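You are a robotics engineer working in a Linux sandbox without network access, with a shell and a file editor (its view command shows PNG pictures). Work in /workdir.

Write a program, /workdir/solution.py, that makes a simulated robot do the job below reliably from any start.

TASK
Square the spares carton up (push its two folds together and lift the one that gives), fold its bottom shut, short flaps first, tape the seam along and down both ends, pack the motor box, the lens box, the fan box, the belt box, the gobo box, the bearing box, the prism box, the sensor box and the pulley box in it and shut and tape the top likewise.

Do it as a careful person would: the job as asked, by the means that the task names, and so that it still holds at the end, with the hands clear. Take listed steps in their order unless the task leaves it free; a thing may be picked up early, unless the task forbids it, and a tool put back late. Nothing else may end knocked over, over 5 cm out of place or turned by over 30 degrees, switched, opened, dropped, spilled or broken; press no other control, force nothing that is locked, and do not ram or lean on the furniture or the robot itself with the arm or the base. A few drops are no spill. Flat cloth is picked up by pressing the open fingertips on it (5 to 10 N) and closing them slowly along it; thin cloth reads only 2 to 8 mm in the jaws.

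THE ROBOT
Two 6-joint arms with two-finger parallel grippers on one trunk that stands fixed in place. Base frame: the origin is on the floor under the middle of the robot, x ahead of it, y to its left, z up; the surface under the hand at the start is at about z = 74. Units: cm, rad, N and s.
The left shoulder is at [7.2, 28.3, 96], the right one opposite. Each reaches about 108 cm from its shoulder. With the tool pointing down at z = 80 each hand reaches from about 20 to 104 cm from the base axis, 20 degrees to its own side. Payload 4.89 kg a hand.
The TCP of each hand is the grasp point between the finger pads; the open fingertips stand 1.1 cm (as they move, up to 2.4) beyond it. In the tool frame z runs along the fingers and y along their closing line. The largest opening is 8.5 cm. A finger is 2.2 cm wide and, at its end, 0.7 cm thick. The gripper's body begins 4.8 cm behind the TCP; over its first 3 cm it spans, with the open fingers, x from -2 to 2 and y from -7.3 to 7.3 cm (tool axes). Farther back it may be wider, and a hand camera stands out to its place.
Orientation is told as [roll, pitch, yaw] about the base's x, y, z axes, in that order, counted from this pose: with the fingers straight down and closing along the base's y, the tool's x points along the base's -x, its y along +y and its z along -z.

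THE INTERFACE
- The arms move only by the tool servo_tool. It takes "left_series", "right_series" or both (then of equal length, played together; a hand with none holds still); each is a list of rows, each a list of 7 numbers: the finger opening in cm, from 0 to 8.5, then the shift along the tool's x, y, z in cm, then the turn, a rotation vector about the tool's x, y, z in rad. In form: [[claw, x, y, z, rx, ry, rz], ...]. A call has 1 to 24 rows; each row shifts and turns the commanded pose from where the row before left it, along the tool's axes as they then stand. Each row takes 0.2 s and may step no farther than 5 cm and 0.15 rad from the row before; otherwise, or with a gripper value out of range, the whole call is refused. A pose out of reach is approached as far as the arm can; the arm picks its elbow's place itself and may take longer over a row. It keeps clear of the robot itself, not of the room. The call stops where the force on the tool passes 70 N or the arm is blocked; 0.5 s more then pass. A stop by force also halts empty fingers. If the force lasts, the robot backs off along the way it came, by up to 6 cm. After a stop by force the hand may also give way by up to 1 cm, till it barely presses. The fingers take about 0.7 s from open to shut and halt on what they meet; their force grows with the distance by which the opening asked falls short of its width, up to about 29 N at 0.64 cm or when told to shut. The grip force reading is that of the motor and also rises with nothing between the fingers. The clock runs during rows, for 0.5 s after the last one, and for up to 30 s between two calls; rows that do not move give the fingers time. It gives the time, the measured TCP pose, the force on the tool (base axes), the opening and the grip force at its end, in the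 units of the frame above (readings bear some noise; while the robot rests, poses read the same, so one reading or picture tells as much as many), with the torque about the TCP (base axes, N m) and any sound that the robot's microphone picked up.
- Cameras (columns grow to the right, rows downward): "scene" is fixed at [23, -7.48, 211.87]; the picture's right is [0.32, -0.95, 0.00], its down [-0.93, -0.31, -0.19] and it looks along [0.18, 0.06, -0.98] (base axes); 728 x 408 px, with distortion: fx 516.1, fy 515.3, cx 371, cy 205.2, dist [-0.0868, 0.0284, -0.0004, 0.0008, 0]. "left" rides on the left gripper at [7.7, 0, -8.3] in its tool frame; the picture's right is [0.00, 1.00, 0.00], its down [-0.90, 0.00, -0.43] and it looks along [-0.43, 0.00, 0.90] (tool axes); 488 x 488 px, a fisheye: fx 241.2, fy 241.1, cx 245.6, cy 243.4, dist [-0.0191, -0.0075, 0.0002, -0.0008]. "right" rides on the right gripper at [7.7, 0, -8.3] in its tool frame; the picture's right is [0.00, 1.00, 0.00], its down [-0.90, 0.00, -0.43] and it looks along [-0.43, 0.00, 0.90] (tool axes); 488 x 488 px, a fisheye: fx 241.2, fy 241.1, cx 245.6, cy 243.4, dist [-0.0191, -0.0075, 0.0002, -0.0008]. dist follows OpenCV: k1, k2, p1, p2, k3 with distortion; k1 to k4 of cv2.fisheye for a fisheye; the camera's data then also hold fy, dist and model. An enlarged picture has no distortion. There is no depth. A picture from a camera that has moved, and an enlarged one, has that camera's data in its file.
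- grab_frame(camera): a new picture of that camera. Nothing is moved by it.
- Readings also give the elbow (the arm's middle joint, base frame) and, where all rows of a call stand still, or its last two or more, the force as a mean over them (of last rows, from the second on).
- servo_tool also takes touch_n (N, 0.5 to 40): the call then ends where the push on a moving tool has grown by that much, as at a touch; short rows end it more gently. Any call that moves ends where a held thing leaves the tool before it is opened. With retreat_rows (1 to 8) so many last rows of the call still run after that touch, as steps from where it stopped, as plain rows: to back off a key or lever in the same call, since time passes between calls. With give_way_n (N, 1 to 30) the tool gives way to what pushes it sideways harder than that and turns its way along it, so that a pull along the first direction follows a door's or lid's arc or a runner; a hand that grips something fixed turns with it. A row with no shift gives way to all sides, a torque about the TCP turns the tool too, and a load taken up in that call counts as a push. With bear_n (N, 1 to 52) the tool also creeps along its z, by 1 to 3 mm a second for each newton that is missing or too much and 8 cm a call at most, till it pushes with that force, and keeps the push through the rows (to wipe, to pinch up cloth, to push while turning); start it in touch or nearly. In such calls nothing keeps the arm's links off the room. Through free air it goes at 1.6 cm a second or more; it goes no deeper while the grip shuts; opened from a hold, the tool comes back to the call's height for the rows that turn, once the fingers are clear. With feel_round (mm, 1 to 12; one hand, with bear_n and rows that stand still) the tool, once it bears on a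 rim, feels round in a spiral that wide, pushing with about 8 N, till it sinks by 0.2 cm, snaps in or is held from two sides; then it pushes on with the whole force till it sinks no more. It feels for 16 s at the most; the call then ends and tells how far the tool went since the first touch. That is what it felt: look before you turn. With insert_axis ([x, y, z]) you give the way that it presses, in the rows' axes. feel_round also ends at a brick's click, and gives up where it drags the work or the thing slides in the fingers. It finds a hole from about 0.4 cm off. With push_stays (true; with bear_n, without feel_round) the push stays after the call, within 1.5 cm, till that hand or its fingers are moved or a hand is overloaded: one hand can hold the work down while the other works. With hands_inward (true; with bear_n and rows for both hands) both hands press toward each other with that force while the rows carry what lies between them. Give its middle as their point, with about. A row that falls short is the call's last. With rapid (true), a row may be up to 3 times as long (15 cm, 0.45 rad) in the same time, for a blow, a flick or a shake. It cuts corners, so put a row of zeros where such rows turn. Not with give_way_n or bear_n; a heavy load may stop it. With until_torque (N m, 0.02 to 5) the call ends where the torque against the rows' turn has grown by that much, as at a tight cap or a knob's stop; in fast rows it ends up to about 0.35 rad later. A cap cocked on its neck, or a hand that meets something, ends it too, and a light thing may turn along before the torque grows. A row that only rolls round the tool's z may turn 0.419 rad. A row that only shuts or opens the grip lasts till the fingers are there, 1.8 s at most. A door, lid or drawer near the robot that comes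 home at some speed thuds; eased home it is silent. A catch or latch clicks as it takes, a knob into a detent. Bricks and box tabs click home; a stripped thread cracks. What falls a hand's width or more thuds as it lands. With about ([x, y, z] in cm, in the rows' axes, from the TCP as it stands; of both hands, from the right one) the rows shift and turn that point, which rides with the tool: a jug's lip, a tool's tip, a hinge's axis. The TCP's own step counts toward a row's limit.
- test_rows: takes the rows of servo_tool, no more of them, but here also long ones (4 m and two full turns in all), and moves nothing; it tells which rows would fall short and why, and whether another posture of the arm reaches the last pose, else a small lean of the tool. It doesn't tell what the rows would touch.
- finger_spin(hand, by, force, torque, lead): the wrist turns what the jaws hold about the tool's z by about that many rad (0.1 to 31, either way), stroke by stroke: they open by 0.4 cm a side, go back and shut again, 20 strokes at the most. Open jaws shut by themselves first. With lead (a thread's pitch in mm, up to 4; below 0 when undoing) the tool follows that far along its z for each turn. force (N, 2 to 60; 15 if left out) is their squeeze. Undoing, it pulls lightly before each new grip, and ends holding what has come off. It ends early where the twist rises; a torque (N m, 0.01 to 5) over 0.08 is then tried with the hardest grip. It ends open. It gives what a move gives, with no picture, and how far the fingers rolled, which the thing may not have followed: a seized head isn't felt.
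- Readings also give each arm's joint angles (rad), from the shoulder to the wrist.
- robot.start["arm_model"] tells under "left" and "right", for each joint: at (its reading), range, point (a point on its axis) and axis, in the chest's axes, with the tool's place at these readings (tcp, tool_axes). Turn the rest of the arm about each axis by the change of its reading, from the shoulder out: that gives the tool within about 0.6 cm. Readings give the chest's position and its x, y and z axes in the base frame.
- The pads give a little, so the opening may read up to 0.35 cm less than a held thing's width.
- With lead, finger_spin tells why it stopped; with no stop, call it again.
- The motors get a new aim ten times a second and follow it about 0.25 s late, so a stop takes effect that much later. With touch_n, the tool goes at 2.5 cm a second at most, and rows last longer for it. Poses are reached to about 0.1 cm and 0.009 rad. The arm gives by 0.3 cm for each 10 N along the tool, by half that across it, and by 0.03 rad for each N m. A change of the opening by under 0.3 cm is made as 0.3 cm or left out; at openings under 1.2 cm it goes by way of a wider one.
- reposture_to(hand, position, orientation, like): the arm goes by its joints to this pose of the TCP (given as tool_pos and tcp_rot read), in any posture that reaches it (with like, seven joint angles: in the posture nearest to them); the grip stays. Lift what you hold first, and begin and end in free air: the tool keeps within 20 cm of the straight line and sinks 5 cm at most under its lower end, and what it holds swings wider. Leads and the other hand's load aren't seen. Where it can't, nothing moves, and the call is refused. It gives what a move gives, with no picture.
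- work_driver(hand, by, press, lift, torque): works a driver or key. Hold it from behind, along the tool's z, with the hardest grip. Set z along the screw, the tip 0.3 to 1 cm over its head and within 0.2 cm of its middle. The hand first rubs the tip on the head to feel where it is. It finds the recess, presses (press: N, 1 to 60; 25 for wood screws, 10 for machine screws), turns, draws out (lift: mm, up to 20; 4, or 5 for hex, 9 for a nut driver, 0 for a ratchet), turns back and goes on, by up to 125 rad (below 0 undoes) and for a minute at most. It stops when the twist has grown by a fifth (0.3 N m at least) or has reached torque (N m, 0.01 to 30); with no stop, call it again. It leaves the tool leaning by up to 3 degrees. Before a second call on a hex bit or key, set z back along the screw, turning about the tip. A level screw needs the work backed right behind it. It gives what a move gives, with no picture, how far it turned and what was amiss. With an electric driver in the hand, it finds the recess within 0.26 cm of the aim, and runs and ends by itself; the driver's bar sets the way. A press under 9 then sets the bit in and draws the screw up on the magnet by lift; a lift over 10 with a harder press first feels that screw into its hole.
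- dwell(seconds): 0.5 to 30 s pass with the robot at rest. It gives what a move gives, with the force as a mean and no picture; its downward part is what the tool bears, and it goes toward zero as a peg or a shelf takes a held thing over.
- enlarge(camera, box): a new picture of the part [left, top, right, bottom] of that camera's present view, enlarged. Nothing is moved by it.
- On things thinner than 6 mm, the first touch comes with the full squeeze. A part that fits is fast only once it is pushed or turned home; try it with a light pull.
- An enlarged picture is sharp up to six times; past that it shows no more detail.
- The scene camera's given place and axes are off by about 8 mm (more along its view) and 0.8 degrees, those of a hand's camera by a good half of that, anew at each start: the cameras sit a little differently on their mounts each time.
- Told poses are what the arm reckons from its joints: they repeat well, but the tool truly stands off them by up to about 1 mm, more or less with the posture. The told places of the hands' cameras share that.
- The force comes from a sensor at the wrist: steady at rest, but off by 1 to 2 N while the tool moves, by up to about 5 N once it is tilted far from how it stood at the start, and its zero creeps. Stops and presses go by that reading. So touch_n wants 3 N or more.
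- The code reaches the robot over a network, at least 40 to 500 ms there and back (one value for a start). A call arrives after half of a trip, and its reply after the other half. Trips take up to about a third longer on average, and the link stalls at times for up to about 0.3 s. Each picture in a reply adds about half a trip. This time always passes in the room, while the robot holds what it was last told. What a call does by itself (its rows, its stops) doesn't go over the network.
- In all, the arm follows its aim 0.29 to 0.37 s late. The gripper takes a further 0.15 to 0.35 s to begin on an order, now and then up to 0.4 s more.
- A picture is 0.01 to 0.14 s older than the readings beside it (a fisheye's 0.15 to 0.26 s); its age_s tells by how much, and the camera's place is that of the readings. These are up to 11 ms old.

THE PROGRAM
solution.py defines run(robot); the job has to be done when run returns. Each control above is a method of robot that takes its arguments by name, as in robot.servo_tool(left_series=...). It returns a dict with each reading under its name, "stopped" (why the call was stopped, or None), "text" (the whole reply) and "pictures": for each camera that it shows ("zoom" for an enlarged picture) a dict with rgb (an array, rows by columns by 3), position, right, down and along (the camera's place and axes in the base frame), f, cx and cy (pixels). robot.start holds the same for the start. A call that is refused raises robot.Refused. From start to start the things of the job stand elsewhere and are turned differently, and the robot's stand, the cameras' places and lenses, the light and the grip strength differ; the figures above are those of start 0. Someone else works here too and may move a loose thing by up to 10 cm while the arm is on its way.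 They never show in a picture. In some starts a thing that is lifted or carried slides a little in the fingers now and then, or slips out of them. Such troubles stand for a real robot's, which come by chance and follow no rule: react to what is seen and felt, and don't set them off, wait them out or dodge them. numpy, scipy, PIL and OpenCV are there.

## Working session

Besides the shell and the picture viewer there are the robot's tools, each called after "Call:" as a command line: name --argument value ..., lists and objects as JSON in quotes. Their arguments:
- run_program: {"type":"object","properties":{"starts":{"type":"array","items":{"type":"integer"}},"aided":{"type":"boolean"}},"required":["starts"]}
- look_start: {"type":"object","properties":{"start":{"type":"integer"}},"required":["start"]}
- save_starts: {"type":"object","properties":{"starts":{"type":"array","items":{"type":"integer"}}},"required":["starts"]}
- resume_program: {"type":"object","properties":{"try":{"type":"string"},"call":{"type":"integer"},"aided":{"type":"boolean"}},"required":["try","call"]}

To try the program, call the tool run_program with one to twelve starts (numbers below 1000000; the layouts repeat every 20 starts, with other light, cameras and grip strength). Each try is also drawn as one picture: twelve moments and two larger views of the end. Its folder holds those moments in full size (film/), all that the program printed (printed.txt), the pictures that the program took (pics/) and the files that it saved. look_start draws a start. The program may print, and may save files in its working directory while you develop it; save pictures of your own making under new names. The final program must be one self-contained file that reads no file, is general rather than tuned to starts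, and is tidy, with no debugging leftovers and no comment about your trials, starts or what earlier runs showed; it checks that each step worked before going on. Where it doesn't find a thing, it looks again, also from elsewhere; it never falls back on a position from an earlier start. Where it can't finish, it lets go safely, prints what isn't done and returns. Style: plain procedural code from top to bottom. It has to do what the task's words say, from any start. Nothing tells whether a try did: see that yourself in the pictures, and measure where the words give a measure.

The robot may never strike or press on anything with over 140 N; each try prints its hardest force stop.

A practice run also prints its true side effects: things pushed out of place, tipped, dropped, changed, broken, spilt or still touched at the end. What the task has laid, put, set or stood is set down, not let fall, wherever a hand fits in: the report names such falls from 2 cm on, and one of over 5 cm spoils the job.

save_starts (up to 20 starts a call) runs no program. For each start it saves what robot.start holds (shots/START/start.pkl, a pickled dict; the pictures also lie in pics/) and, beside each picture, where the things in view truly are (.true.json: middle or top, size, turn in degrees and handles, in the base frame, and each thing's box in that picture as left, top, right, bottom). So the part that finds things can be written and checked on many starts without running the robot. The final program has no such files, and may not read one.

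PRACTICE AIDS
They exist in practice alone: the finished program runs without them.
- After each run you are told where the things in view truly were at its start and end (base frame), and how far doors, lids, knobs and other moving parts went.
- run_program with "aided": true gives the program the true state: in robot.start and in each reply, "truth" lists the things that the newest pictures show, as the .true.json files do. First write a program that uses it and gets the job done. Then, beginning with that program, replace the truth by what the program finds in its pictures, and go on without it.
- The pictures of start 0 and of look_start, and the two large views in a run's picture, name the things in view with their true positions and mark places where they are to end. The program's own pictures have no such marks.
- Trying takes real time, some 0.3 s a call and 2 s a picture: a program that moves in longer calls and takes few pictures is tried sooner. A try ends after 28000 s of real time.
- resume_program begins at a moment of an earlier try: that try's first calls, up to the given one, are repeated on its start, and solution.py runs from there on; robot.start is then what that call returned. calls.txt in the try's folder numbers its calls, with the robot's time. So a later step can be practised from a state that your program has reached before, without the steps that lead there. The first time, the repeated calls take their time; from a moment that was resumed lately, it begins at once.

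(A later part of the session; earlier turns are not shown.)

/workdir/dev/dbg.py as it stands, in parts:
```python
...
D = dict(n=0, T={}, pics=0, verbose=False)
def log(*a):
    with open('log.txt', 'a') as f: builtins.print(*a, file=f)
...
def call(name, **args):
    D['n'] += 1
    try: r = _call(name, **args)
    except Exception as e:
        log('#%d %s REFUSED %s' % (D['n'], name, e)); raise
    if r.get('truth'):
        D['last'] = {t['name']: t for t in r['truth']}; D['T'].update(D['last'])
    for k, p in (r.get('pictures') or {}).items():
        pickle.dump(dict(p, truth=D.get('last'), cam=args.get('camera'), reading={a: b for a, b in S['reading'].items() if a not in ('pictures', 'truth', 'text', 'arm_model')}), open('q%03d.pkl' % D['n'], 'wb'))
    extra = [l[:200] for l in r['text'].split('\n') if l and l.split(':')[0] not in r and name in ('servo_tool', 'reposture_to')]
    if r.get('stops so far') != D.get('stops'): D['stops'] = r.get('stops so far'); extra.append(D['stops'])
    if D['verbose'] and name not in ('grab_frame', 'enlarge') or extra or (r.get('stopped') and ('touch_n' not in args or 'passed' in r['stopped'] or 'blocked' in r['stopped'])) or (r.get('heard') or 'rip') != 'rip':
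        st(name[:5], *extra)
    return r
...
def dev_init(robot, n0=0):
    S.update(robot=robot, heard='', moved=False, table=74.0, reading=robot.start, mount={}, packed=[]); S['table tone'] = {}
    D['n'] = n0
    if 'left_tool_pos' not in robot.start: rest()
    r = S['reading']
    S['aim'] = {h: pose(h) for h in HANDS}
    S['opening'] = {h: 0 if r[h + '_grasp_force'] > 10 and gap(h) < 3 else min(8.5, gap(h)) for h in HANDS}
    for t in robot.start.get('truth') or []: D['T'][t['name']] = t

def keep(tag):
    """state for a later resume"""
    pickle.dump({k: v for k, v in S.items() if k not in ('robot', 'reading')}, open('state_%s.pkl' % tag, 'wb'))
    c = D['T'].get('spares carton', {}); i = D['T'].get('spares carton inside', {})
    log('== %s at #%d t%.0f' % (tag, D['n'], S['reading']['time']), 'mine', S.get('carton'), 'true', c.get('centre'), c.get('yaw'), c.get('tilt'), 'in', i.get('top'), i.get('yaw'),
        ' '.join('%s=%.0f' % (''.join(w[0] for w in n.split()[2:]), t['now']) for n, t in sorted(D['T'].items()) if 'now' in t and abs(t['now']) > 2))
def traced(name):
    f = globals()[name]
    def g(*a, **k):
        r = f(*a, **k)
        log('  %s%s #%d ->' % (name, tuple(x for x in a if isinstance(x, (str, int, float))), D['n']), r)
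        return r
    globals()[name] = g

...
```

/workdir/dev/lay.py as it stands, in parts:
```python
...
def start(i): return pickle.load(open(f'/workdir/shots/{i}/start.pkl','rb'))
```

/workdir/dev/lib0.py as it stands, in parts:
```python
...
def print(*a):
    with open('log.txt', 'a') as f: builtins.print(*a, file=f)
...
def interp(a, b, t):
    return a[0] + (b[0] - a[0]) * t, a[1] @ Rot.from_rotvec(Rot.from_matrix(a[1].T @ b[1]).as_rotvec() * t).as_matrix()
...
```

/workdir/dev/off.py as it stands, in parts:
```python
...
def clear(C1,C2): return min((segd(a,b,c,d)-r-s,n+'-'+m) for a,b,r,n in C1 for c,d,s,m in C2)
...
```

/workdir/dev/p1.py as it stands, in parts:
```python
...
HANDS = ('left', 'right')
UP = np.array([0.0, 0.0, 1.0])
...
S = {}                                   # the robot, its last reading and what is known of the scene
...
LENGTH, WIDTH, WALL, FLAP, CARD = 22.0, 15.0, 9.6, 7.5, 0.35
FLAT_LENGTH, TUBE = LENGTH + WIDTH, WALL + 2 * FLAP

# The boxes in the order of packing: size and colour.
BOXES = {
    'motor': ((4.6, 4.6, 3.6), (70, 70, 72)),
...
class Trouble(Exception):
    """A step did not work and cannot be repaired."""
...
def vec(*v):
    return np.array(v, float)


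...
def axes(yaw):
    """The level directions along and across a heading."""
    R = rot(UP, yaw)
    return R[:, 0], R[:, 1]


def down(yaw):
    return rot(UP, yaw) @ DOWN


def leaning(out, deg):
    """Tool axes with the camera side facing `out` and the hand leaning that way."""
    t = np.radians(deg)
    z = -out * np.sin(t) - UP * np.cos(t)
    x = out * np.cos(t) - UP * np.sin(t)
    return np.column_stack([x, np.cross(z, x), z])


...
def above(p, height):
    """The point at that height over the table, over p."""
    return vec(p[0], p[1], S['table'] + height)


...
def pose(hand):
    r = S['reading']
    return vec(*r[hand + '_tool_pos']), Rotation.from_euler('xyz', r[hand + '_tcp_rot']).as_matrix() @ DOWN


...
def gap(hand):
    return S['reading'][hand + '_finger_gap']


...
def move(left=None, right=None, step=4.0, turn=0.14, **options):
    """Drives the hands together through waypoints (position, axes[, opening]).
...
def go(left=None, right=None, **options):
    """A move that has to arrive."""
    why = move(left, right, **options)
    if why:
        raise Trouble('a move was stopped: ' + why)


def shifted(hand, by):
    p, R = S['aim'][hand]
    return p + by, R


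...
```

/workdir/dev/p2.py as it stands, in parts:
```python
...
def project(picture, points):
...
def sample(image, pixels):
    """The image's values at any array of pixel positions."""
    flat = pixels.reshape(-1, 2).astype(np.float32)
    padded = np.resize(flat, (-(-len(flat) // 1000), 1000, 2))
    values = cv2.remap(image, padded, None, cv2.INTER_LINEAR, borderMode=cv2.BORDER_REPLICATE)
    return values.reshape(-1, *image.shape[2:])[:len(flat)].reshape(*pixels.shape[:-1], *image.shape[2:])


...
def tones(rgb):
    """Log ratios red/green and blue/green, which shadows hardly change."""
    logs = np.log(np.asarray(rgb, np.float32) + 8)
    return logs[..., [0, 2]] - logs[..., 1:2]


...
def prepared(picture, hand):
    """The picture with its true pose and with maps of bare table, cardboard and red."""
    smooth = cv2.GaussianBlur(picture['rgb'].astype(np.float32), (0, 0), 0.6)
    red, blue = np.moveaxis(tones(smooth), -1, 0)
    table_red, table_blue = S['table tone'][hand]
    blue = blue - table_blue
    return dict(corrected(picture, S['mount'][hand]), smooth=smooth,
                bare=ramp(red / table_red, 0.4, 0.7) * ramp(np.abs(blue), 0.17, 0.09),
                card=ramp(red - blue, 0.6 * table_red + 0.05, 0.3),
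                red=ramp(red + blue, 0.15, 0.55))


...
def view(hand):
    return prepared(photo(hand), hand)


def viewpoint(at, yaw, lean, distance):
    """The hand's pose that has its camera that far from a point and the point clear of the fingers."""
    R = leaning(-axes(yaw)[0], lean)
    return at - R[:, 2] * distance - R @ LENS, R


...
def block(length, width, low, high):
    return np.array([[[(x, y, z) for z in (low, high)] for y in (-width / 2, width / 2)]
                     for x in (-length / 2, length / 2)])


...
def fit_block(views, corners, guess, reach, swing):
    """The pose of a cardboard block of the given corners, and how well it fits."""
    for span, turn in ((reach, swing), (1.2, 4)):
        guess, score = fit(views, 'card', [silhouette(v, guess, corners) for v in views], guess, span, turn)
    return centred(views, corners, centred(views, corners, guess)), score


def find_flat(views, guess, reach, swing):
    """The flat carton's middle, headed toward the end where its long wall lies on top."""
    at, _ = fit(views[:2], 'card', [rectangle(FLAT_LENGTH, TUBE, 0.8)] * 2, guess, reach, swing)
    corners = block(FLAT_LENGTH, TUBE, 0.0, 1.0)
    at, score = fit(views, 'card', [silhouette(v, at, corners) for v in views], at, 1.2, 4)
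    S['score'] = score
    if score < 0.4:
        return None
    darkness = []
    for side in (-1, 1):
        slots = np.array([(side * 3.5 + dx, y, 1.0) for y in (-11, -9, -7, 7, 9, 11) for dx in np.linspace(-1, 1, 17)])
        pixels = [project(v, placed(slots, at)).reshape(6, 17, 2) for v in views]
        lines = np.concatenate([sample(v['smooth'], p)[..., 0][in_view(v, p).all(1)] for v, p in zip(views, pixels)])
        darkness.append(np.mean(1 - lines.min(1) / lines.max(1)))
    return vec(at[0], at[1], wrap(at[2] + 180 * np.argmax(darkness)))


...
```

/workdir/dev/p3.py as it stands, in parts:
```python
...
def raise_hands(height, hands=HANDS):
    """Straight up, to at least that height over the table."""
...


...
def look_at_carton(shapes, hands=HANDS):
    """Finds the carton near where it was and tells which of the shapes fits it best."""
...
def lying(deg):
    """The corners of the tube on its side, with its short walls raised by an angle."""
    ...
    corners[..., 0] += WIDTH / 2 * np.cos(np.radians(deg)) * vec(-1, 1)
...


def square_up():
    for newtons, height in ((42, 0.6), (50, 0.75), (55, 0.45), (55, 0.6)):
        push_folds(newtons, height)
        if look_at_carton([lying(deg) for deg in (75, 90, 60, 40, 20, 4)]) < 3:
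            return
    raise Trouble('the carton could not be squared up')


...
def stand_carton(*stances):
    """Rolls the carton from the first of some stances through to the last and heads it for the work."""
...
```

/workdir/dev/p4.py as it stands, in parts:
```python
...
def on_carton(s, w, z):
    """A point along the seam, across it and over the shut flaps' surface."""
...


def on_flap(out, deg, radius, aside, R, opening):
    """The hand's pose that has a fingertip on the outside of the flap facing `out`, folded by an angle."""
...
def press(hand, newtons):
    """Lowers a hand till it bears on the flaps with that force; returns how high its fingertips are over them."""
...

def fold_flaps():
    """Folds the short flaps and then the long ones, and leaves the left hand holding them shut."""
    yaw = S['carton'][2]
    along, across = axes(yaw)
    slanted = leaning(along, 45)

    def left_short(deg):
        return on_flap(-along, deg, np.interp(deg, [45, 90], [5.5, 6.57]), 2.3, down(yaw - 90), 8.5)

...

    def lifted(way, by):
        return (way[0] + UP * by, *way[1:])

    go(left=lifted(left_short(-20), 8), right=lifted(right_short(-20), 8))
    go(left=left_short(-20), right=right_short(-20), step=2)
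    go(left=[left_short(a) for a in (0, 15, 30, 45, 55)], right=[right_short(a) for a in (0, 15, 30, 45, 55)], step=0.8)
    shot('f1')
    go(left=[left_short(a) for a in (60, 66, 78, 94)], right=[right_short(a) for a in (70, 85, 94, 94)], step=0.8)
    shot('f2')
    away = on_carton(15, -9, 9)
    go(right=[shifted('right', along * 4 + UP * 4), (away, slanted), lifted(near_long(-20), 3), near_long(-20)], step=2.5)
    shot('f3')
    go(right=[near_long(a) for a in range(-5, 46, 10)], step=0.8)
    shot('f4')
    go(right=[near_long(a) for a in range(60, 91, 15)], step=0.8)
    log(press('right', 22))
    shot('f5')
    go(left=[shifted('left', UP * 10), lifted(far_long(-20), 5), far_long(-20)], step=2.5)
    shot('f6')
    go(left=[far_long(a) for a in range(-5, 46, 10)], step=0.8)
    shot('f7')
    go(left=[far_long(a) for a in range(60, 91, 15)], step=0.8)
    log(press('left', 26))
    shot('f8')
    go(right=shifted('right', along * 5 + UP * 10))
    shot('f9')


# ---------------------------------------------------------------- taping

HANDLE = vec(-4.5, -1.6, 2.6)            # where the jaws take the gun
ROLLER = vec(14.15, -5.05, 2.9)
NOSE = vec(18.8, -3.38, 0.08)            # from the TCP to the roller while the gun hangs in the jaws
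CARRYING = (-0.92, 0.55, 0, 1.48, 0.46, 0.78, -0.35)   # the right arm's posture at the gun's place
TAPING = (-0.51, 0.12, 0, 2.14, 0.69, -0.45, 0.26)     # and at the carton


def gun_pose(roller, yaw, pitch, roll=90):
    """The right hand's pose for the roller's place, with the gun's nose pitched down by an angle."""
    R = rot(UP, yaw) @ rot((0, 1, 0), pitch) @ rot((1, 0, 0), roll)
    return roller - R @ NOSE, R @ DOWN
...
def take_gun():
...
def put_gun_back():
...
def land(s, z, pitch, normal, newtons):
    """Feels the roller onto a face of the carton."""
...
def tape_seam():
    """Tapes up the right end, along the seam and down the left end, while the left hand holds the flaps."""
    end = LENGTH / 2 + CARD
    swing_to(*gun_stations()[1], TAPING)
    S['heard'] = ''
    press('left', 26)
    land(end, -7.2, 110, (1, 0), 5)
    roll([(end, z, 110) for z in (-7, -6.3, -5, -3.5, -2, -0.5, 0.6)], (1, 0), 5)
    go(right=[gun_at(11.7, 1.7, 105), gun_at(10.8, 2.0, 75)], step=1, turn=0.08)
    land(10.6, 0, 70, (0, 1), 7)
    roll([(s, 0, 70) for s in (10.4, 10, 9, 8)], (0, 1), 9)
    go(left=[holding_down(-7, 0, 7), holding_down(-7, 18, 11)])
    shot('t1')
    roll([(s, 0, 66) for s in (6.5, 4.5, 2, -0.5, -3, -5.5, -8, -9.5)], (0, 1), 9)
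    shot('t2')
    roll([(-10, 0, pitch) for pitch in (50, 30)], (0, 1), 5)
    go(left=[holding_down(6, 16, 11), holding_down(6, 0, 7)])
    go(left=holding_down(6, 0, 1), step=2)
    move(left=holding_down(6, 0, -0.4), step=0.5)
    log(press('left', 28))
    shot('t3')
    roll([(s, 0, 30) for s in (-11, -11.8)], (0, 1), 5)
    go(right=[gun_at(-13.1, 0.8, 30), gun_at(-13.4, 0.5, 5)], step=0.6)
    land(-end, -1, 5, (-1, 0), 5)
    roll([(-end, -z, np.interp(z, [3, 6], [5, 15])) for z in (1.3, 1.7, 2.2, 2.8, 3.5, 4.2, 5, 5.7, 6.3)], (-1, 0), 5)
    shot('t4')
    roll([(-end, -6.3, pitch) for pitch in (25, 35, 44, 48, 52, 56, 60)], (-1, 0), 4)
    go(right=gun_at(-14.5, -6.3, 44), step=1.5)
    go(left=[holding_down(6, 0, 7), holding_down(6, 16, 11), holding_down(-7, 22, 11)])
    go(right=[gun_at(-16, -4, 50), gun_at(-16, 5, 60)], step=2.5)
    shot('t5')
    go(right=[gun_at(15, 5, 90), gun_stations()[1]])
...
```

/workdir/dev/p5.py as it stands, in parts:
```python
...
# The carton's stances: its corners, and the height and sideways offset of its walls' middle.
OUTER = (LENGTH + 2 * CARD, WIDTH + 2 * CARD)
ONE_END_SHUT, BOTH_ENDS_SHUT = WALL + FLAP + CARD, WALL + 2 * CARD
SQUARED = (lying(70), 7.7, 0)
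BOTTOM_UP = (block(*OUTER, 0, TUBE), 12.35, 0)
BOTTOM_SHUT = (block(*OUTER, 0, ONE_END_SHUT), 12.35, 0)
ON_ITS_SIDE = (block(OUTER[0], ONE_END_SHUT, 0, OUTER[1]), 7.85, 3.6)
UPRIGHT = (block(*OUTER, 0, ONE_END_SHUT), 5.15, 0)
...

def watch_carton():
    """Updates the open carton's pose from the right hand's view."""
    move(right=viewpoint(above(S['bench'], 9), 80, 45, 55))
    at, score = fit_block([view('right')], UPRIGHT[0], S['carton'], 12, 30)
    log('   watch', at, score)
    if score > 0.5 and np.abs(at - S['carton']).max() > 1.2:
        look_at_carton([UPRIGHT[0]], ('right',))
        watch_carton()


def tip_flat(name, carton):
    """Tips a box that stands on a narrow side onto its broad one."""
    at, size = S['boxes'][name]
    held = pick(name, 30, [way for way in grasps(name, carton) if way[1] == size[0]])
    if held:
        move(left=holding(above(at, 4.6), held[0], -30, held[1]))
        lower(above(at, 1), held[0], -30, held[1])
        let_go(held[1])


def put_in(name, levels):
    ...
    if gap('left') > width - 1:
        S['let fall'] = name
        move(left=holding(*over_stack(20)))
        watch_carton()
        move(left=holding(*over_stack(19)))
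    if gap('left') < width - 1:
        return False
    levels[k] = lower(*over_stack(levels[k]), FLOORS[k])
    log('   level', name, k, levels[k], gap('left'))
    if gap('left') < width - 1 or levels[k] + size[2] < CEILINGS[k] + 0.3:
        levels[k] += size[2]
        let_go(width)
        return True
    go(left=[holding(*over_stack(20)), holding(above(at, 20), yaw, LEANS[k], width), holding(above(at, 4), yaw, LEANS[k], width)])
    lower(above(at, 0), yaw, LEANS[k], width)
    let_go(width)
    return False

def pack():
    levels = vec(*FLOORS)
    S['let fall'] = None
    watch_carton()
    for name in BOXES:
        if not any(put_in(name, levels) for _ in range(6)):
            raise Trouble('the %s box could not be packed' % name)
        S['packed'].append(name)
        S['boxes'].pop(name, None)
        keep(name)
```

```bash
cd /workdir/dev && python3 - <<'E'
import re
s=open('p4.py').read()
s=re.sub(r"\n *shot\([^\n]*\)","",s); s=re.sub(r"\n *st\('[^\n]*\)","",s); s=re.sub(r"\n *log\('   roll'[^\n]*","",s)
s=s.replace("log(press('left', 28))","press('left', 28)")
i=s.index('def fold_flaps'); j=s.index('# ---------------------------------------------------------------- taping')
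s=s[:i]+'''def lifted(way, by):
    return (way[0] + UP * by, *way[1:])


def fold_short_flaps():
    """Folds both short flaps at once and leaves the left hand's open fingers holding them."""
    yaw = S['carton'][2]
    along = axes(yaw)[0]

    def left(deg):
        return on_flap(-along, deg, np.interp(deg, [45, 90], [5.5, 6.57]), 2.3, down(yaw - 90), 8.5)

    def right(deg):
        return on_flap(along, deg, np.interp(deg, [45, 80], [5.5, 3.6]), 2.3, leaning(along, 45), 0)

    go(left=lifted(left(-20), 8), right=lifted(right(-20), 8))
    go(left=left(-20), right=right(-20), step=2)
    go(left=[left(a) for a in (0, 15, 30, 45, 55, 60, 66, 78, 94)],
       right=[right(a) for a in (0, 15, 30, 45, 55, 70, 85, 94, 94)], step=0.8)
    go(right=shifted('right', along * 4 + UP * 4), step=2.5)


def fold_long_flaps():
    """Folds the long flaps and leaves the left hand holding both; tells whether they lie flat."""
    yaw = S['carton'][2]
    along, across = axes(yaw)
    angles = (-5, 5, 15, 25, 35, 45, 60, 75, 90)

    def near(deg):
        return on_flap(-across, deg, np.interp(deg, [-5, 45, 90], [7.3, 6.5, 5.2]), 4, leaning(axes(yaw - 30)[0], 45), 0)

    def far(deg):
        return on_flap(across, deg, np.interp(deg, [-5, 45, 90], [6.8, 6.0, 3.82]), -7, down(yaw), 7.0)

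    go(right=[(on_carton(15, -9, 9), leaning(along, 45), 0), lifted(near(-20), 3), near(-20)], step=2.5)
    move(right=[near(a) for a in angles], step=0.8)
    heights = [press('right', 22)]
    go(left=[shifted('left', UP * 10), lifted(far(-20), 5), far(-20)], step=2.5)
    move(left=[far(a) for a in angles], step=0.8)
    heights.append(press('left', 26))
    go(right=shifted('right', along * 5 + UP * 10))
    return max(heights) < 0.8


'''+s[j:]
s+='''

def is_taped():
    """Whether orange tape shows all along the seam and down both ends."""
    move(left=viewpoint(on_carton(-END, 0, -4), -75, 55, 24), right=viewpoint(on_carton(END, 0, -4), 95, 55, 24))
    spots = [(s, 0) for s in range(-10, 11, 2)] + [(s, -z) for s in (-END, END) for z in (1, 2, 3, 4)]
    points = np.array([[on_carton(s, w, z) for w in (-1.3, 0, 1.3, -5, 5)] for s, z in spots])
    contrast = []
    for hand, hidden_end in zip(HANDS, (END, -END)):
        v = view(hand)
        orange = tones(sample(v['smooth'], project(v, points))) @ (1, -1)
        contrast.append((np.median(orange[:, :3], axis=1) - orange[:, 3:].mean(1)) * [s != hidden_end for s, _ in spots])
    raise_hands(32)
    S['contrast'] = np.max(contrast, axis=0)
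    return np.max(contrast, axis=0).min() > 0.12


def seal(top):
    """Shuts and tapes the carton's upper end, whose flaps will lie at that height."""
    S['top'] = top
    shut = block(*OUTER, 0, top)
    fold_short_flaps()
    for _ in range(3):
        if fold_long_flaps():
            look_at_carton([shut], ('right',))
            take_gun()
            tape_seam()
            put_gun_back()
        look_at_carton([shut])
        if is_taped():
            return
    raise Trouble('the seam could not be shut and taped')
'''
s=s.replace("    end = LENGTH / 2 + CARD\n","").replace("land(end","land(END").replace("land(-end","land(-END").replace("(end, z","(END, z").replace("(-end, ","(-END, ")
s=s.replace("HANDLE = vec(","END = OUTER[0] / 2                       # the end walls' place along the seam\nHANDLE = vec(")
open('p4.py','w').write(s)

s=open('p1.py').read()
s=s.replace("FLAT_LENGTH, TUBE = LENGTH + WIDTH, WALL + 2 * FLAP\n","FLAT_LENGTH, TUBE = LENGTH + WIDTH, WALL + 2 * FLAP\nOUTER = (LENGTH + 2 * CARD, WIDTH + 2 * CARD)\nONE_END_SHUT, BOTH_ENDS_SHUT = 17.45, 10.2\n")
open('p1.py','w').write(s)

s=open('p5.py').read()
s=s.replace("OUTER = (LENGTH + 2 * CARD, WIDTH + 2 * CARD)\nONE_END_SHUT, BOTH_ENDS_SHUT = WALL + FLAP + CARD, WALL + 2 * CARD\n","")
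i=s.index('def watch_carton'); j=s.index('def tip_flat')
s=s[:i]+'''def watch_carton():
    """Looks with the right hand whether the open carton still stands where it did, and else finds it anew."""
    lookout = viewpoint(above(S['bench'], 9), 80, 45, 55)
    move(right=lookout)
    at, score = fit_block([view('right')], UPRIGHT[0], S['carton'], 12, 30)
    if score < 0.4 or np.linalg.norm((at - S['carton'])[:2]) > 0.8:
        look_at_carton([UPRIGHT[0]])
        move(right=lookout)


'''+s[j:]
s=s.replace("    log('   level', name, k, levels[k], gap('left'))\n","").replace("        keep(name)\n","")
s+='''

# ---------------------------------------------------------------- the job

def shut_bottom():
    stand_carton(SQUARED, BOTTOM_UP)
    seal(ONE_END_SHUT)


def turn_upright():
    stand_carton(BOTTOM_SHUT, ON_ITS_SIDE, UPRIGHT)


def shut_top():
    look_at_carton([UPRIGHT[0]])
    stand_carton(UPRIGHT)
    seal(BOTH_ENDS_SHUT)


STEPS = (('finding the things', survey), ('making room', make_room), ('squaring the carton up', square_up),
         ('shutting and taping the bottom', shut_bottom), ('turning the carton upright', turn_upright),
         ('packing the boxes', pack), ('shutting and taping the top', shut_top))


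def let_go_safely():
    """Sets down what the hands hold and takes them clear."""
    raise_hands(32)


def run(robot):
    S.update(robot=robot, reading=robot.start, heard='', moved=False, table=74.0, mount={}, tone={}, packed=[])
    S.update(aim={h: pose(h) for h in HANDS}, opening={h: 8.5 for h in HANDS})
    for i, (_, step) in enumerate(STEPS):
        try:
            step()
        except Trouble as why:
            print('Stopped because %s. Not done: %s.' % (why, ', '.join(name for name, _ in STEPS[i:])))
            let_go_safely()
            return
    print('The carton is packed, and taped at the bottom and the top.')
'''
open('p5.py','w').write(s)
for f in ('p2.py','p3.py'):
    s=open(f).read().replace("S['table tone']","S['tone']").replace("    S['score'] = score\n",""); 
    s=s.replace("lying(deg) for deg in (75, 90, 60, 40, 20, 4)]","lying(deg) for deg in (70, 82, 58, 40, 20, 4)]")
    open(f,'w').write(s)

s=open('dbg.py').read()
s=s.replace("S['table tone'] = {}","S['tone'] = {}")
s=s.replace("    D['n'] += 1\n","    D['n'] += 1\n    if D['n'] > D.get('n0', 0) + 1300: raise RuntimeError('too many calls')\n")
s=s.replace("    D['n'] = n0\n","    D['n'] = D['n0'] = n0\n")
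s+='''    if 'table tone' in S: S['tone'] = S.pop('table tone')
def staged(name):
    f = globals()[name]
    def g(*a, **k):
        r = f(*a, **k)
        D[name] = D.get(name, 0) + 1
        keep('%s%d' % (name, D[name]))
        if r is not None: log('     ->', r, S['contrast'] if name == 'is_taped' else '')
        return r
    globals()[name] = g
_roll = roll
def roll(points, normal, newtons):
    for p in points:
        push = _roll([p], normal, newtons)
        D.setdefault('rolls', []).append('%.1f,%.1f@%d:%.1f/%.1f%s' % (*p, push, S['face'], (S['reading'].get('heard') or ' ')[0].strip()))
        if 'snap' in S['heard']: break
    if len(points) > 1: log('     roll #%d' % D['n'], gap('right'), ' '.join(D.pop('rolls')))
    return push
def instrument():
    for n in ('pick', 'lower', 'look_at_flat', 'look_at_carton', 'look_at_gun', 'search_boxes', 'close_in', 'press', 'slide_flat', 'push_folds', 'tip_flat'): traced(n)
    for n in ('survey', 'make_room', 'square_up', 'turn_carton', 'stand_carton', 'fold_short_flaps', 'fold_long_flaps', 'take_gun', 'tape_seam', 'put_gun_back', 'is_taped', 'put_in', 'pack'): staged(n)
    globals()['STEPS'] = tuple((a, globals()[f.__name__]) for a, f in STEPS)
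    def init(self, *a): log('TROUBLE #%d' % D['n'], *a, ' < '.join('%s:%d' % (f.name, f.lineno) for f in traceback.extract_stack()[-2:-9:-1] if f.name != 'g')); Exception.__init__(self, *a)
    Trouble.__init__ = init
'''
open('dbg.py','w').write(s)
E
cat > tf.py <<'E'
_run = run
def run(robot):
    for t in robot.start.get('truth') or []: D['T'][t['name']] = t
    instrument()
    try: _run(robot); log('END #%d' % D['n'])
    except Exception: log(traceback.format_exc())
E
./mk.sh p1.py p2.py p3.py p4.py p5.py dbg.py tf.py; python3 -c "exec(open('/workdir/solution.py').read())" && python3 -m pyflakes ../solution.py 2>&1 | head
```

```text
python3.13: No module named pyflakes
```

Call:
run_program --starts '[1,5,3]' --aided true

```text
start 1: the program ran to its end; ended at 1225 s after 700 calls; force stops 0; side effects: none; picture: runs/059_start1/film.png
truly, at the start (base frame, cm): spares carton middle [33.5, -19.1, 74.2], turned -72.0 degrees; motor box middle [63.7, 5.4, 75.8], turned 55.0 degrees; spares carton inside top [29.5, -20.4, 81.8], turned -72.0 degrees; lens box middle [42.8, 3.0, 75.6], turned -18.0 degrees; fan box middle [60.6, 13.6, 75.2], turned 136.0 degrees; belt box middle [36.9, 10.7, 75.1], turned 36.0 degrees; gobo box middle [57.6, -7.7, 75.0], turned -5.0 degrees; bearing box middle [49.2, 9.8, 75.4], turned -174.0 degrees; prism box middle [49.7, 19.6, 75.5], turned 31.0 degrees; sensor box middle [52.4, -19.4, 75.0], turned 177.0 degrees; pulley box middle [47.1, -4.0, 75.3], turned -54.0 degrees; spares carton back top flap middle [46.4, -30.7, 75.1], turned to 0.0 degrees (shut 90.0, open 0.0); spares carton back wall middle [38.2, -33.4, 75.1], turned to 178.0 degrees (shut 90.0, open 0.0); spares carton back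 bottom flap middle [30.0, -36.1, 75.1], turned to 0.0 degrees (shut 90.0, open 0.0); red tape gun middle [44.4, -62.5, 76.9], turned -15.0 degrees; spares carton front top flap middle [41.7, -16.4, 74.2], turned to 0.0 degrees (shut 90.0, open 0.0)
truly, at the end (base frame, cm): spares carton middle [56.5, -10.7, 79.0], turned -56.0 degrees; spares carton right top flap middle [54.4, -21.3, 83.4], turned to 89.8 degrees (shut 90.0, open 0.0); spares carton left top flap middle [46.2, -9.1, 83.4], turned to 89.8 degrees (shut 90.0, open 0.0); spares carton left wall middle [43.9, -6.0, 79.0], turned to 88.6 degrees (shut 90.0, open 0.0); spares carton right wall middle [56.6, -24.4, 79.0], turned to 88.6 degrees (shut 90.0, open 0.0); spares carton back top flap middle [47.2, -17.5, 83.8], turned to 90.1 degrees (shut 90.0, open 0.0); spares carton front top flap middle [53.4, -12.9, 83.8], turned to 90.1 degrees (shut 90.0, open 0.0); carton leaflet middle [78.9, -30.7, 87.3], turned -84.0 degrees; spares carton back wall middle [44.0, -19.7, 79.0], turned to 91.4 degrees (shut 90.0, open 0.0); red tape gun middle [44.7, -62.3, 76.9], turned -14.0 degrees
truly, parts that move: spares carton back top flap turns from 90 (shut) to 0 (open) degrees: 0 at the start, 0 to 90.4 on the way, 90.1 at the end; spares carton back wall turns from 90 (shut) to 0 (open) degrees: 178 at the start, 70.7 to 178 on the way, 91.4 at the end; spares carton back bottom flap turns from 90 (shut) to 0 (open) degrees: 0 at the start, 0 to 90.3 on the way, 90 at the end; spares carton front top flap turns from 90 (shut) to 0 (open) degrees: 0 at the start, 0 to 90.3 on the way, 90.1 at the end; spares carton left top flap turns from 90 (shut) to 0 (open) degrees: 0 at the start, 0 to 91.4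 on the way, 89.8 at the end; spares carton left wall turns from 90 (shut) to 0 (open) degrees: 2 at the start, 2 to 109.3 on the way, 88.6 at the end; spares carton right top flap turns from 90 (shut) to 0 (open) degrees: -0 at the start, -0 to 90.8 on the way, 89.8 at the end; spares carton right wall turns from 90 (shut) to 0 (open) degrees: 2 at the start, 2 to 90.1 on the way, 88.6 at the end
The carton is packed, and taped at the bottom and the top.

start 5: the program ran to its end; ended at 1404 s after 701 calls; force stops 1, the hardest at 70 N; side effects: none; picture: runs/059_start5/film.png
truly, at the start (base frame, cm): motor box middle [59.2, 10.5, 75.8], turned 4.0 degrees; spares carton inside top [44.8, -35.6, 81.8], turned 9.0 degrees; lens box middle [49.5, 6.8, 75.6], turned -4.0 degrees; fan box middle [66.0, -7.9, 75.2], turned -18.0 degrees; belt box middle [53.0, -8.9, 75.1], turned -25.0 degrees; gobo box middle [71.1, 2.8, 75.0], turned -24.0 degrees; bearing box middle [67.1, 13.3, 75.4], turned -52.0 degrees; prism box middle [41.0, 10.9, 75.5], turned 15.0 degrees; sensor box middle [43.2, -7.3, 75.0], turned -155.0 degrees; pulley box middle [48.8, 17.4, 75.3], turned -62.0 degrees; spares carton back bottom flap middle [60.4, -37.6, 75.1], turned to 0.0 degrees (shut 90.0, open 0.0); spares carton front bottom flap middle [45.5, -40.0, 74.2], turned to 0.0 degrees (shut 90.0, open 0.0); spares carton left bottom flap middle [42.0, -40.2, 74.8], turned to 0.0 degrees (shut 90.0, open 0.0); spares carton back wall middle [59.0, -29.1, 75.1], turned to 178.0 degrees (shut 90.0, open 0.0); red tape gun middle [53.0, -66.6, 76.9], turned -2.0 degrees; spares carton left wall middle [40.7, -32.0, 74.8], turned to 2.0 degrees (shut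 90.0, open 0.0)
truly, at the end (base frame, cm): spares carton middle [56.4, -10.6, 79.0], turned -56.0 degrees; spares carton left top flap middle [46.1, -8.9, 83.4], turned to 89.9 degrees (shut 90.0, open 0.0); spares carton right top flap middle [54.1, -21.3, 83.4], turned to 89.9 degrees (shut 90.0, open 0.0); spares carton left wall middle [43.9, -5.8, 79.0], turned to 87.9 degrees (shut 90.0, open 0.0); spares carton right wall middle [56.3, -24.4, 79.0], turned to 87.9 degrees (shut 90.0, open 0.0); spares carton back top flap middle [47.1, -17.4, 83.8], turned to 90.2 degrees (shut 90.0, open 0.0); spares carton front top flap middle [53.2, -12.7, 83.8], turned to 90.2 degrees (shut 90.0, open 0.0); spares carton back wall middle [43.9, -19.6, 79.0], turned to 92.1 degrees (shut 90.0, open 0.0); carton leaflet middle [87.5, -31.2, 87.3], turned -82.0 degrees; red tape gun middle [52.7, -66.3, 76.9], turned -2.0 degrees
truly, parts that move: spares carton back bottom flap turns from 90 (shut) to 0 (open) degrees: 0 at the start, -0.4 to 90.3 on the way, 90 at the end; spares carton front bottom flap turns from 90 (shut) to 0 (open) degrees: 0 at the start, 0 to 90.4 on the way, 90 at the end; spares carton left bottom flap turns from 90 (shut) to 0 (open) degrees: 0 at the start, 0 to 92.3 on the way, 89.7 at the end; spares carton back wall turns from 90 (shut) to 0 (open) degrees: 178 at the start, 70.9 to 178 on the way, 92.1 at the end; spares carton left wall turns from 90 (shut) to 0 (open) degrees: 2 at the start, 2 to 109.1 on the way, 87.9 at the end; spares carton back top flap turns from 90 (shut) to 0 (open) degrees: 0 at the start, 0 to 90.4 on the way, 90.2 at the end; spares carton right top flap turns from 90 (shut) to 0 (open) degrees: -0 at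 the start, -0 to 90.7 on the way, 89.9 at the end; spares carton front top flap turns from 90 (shut) to 0 (open) degrees: 0 at the start, 0 to 90.2 on the way, 90.2 at the end
The carton is packed, and taped at the bottom and the top.

start 3: the program ran to its end; ended at 1182 s after 693 calls; force stops 0; side effects: none; picture: runs/059_start3/film.png
truly, at the start (base frame, cm): spares carton middle [50.0, -22.2, 74.2], turned -72.0 degrees; motor box middle [56.9, 13.8, 75.8], turned -168.0 degrees; spares carton inside top [46.0, -23.6, 81.8], turned -72.0 degrees; lens box middle [43.0, 15.8, 75.6], turned 17.0 degrees; fan box middle [67.1, -15.1, 75.2], turned 47.0 degrees; belt box middle [71.0, -6.6, 75.1], turned -129.0 degrees; gobo box middle [41.1, 5.8, 75.0], turned 103.0 degrees; bearing box middle [55.0, -3.4, 75.4], turned 86.0 degrees; prism box middle [65.4, 8.4, 75.5], turned 27.0 degrees; sensor box middle [41.5, -2.2, 75.0], turned -95.0 degrees; pulley box middle [49.7, 8.3, 75.3], turned 84.0 degrees; spares carton back wall middle [54.8, -36.4, 75.1], turned to 178.0 degrees (shut 90.0, open 0.0); spares carton back top flap middle [62.9, -33.7, 75.1], turned to 0.0 degrees (shut 90.0, open 0.0); spares carton back bottom flap middle [46.6, -39.2, 75.1], turned to 0.0 degrees (shut 90.0, open 0.0); spares carton front top flap middle [58.2, -19.5, 74.2], turned to 0.0 degrees (shut 90.0, open 0.0); red tape gun middle [56.6, -55.0, 76.9], turned 7.0 degrees
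truly, at the end (base frame, cm): spares carton middle [56.2, -10.4, 79.0], turned -56.0 degrees; spares carton right top flap middle [54.1, -21.1, 83.4], turned to 89.8 degrees (shut 90.0, open 0.0); spares carton left top flap middle [46.0, -8.8, 83.4], turned to 89.8 degrees (shut 90.0, open 0.0); spares carton right wall middle [56.4, -24.2, 79.0], turned to 88.0 degrees (shut 90.0, open 0.0); spares carton left wall middle [43.7, -5.8, 79.0], turned to 88.0 degrees (shut 90.0, open 0.0); spares carton back top flap middle [47.0, -17.4, 83.8], turned to 90.1 degrees (shut 90.0, open 0.0); spares carton front top flap middle [53.1, -12.6, 83.8], turned to 90.0 degrees (shut 90.0, open 0.0); spares carton back wall middle [43.9, -19.5, 79.0], turned to 92.0 degrees (shut 90.0, open 0.0); red tape gun middle [56.5, -54.3, 76.9], turned 8.0 degrees; carton leaflet middle [93.8, -23.2, 87.3], turned -88.0 degrees
truly, parts that move: spares carton back wall turns from 90 (shut) to 0 (open) degrees: 178 at the start, 70.6 to 178 on the way, 92 at the end; spares carton back top flap turns from 90 (shut) to 0 (open) degrees: 0 at the start, 0 to 90.4 on the way, 90.1 at the end; spares carton back bottom flap turns from 90 (shut) to 0 (open) degrees: 0 at the start, -1.5 to 90.3 on the way, 90 at the end; spares carton front top flap turns from 90 (shut) to 0 (open) degrees: 0 at the start, 0 to 90 on the way, 90 at the end; spares carton left top flap turns from 90 (shut) to 0 (open) degrees: 0 at the start, 0 to 91.3 on the way, 89.8 at the end; spares carton left wall turns from 90 (shut) to 0 (open) degrees: 2 at the start, 2 to 109.4 on the way, 88 at the end; spares carton left bottom flap turns from 90 (shut) to 0 (open) degrees: 0 at the start, 0 to 92.3 on the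 way, 89.7 at the end; spares carton front bottom flap turns from 90 (shut) to 0 (open) degrees: 0 at the start, -0.8 to 90.4 on the way, 90 at the end
The carton is packed, and taped at the bottom and the top.
```

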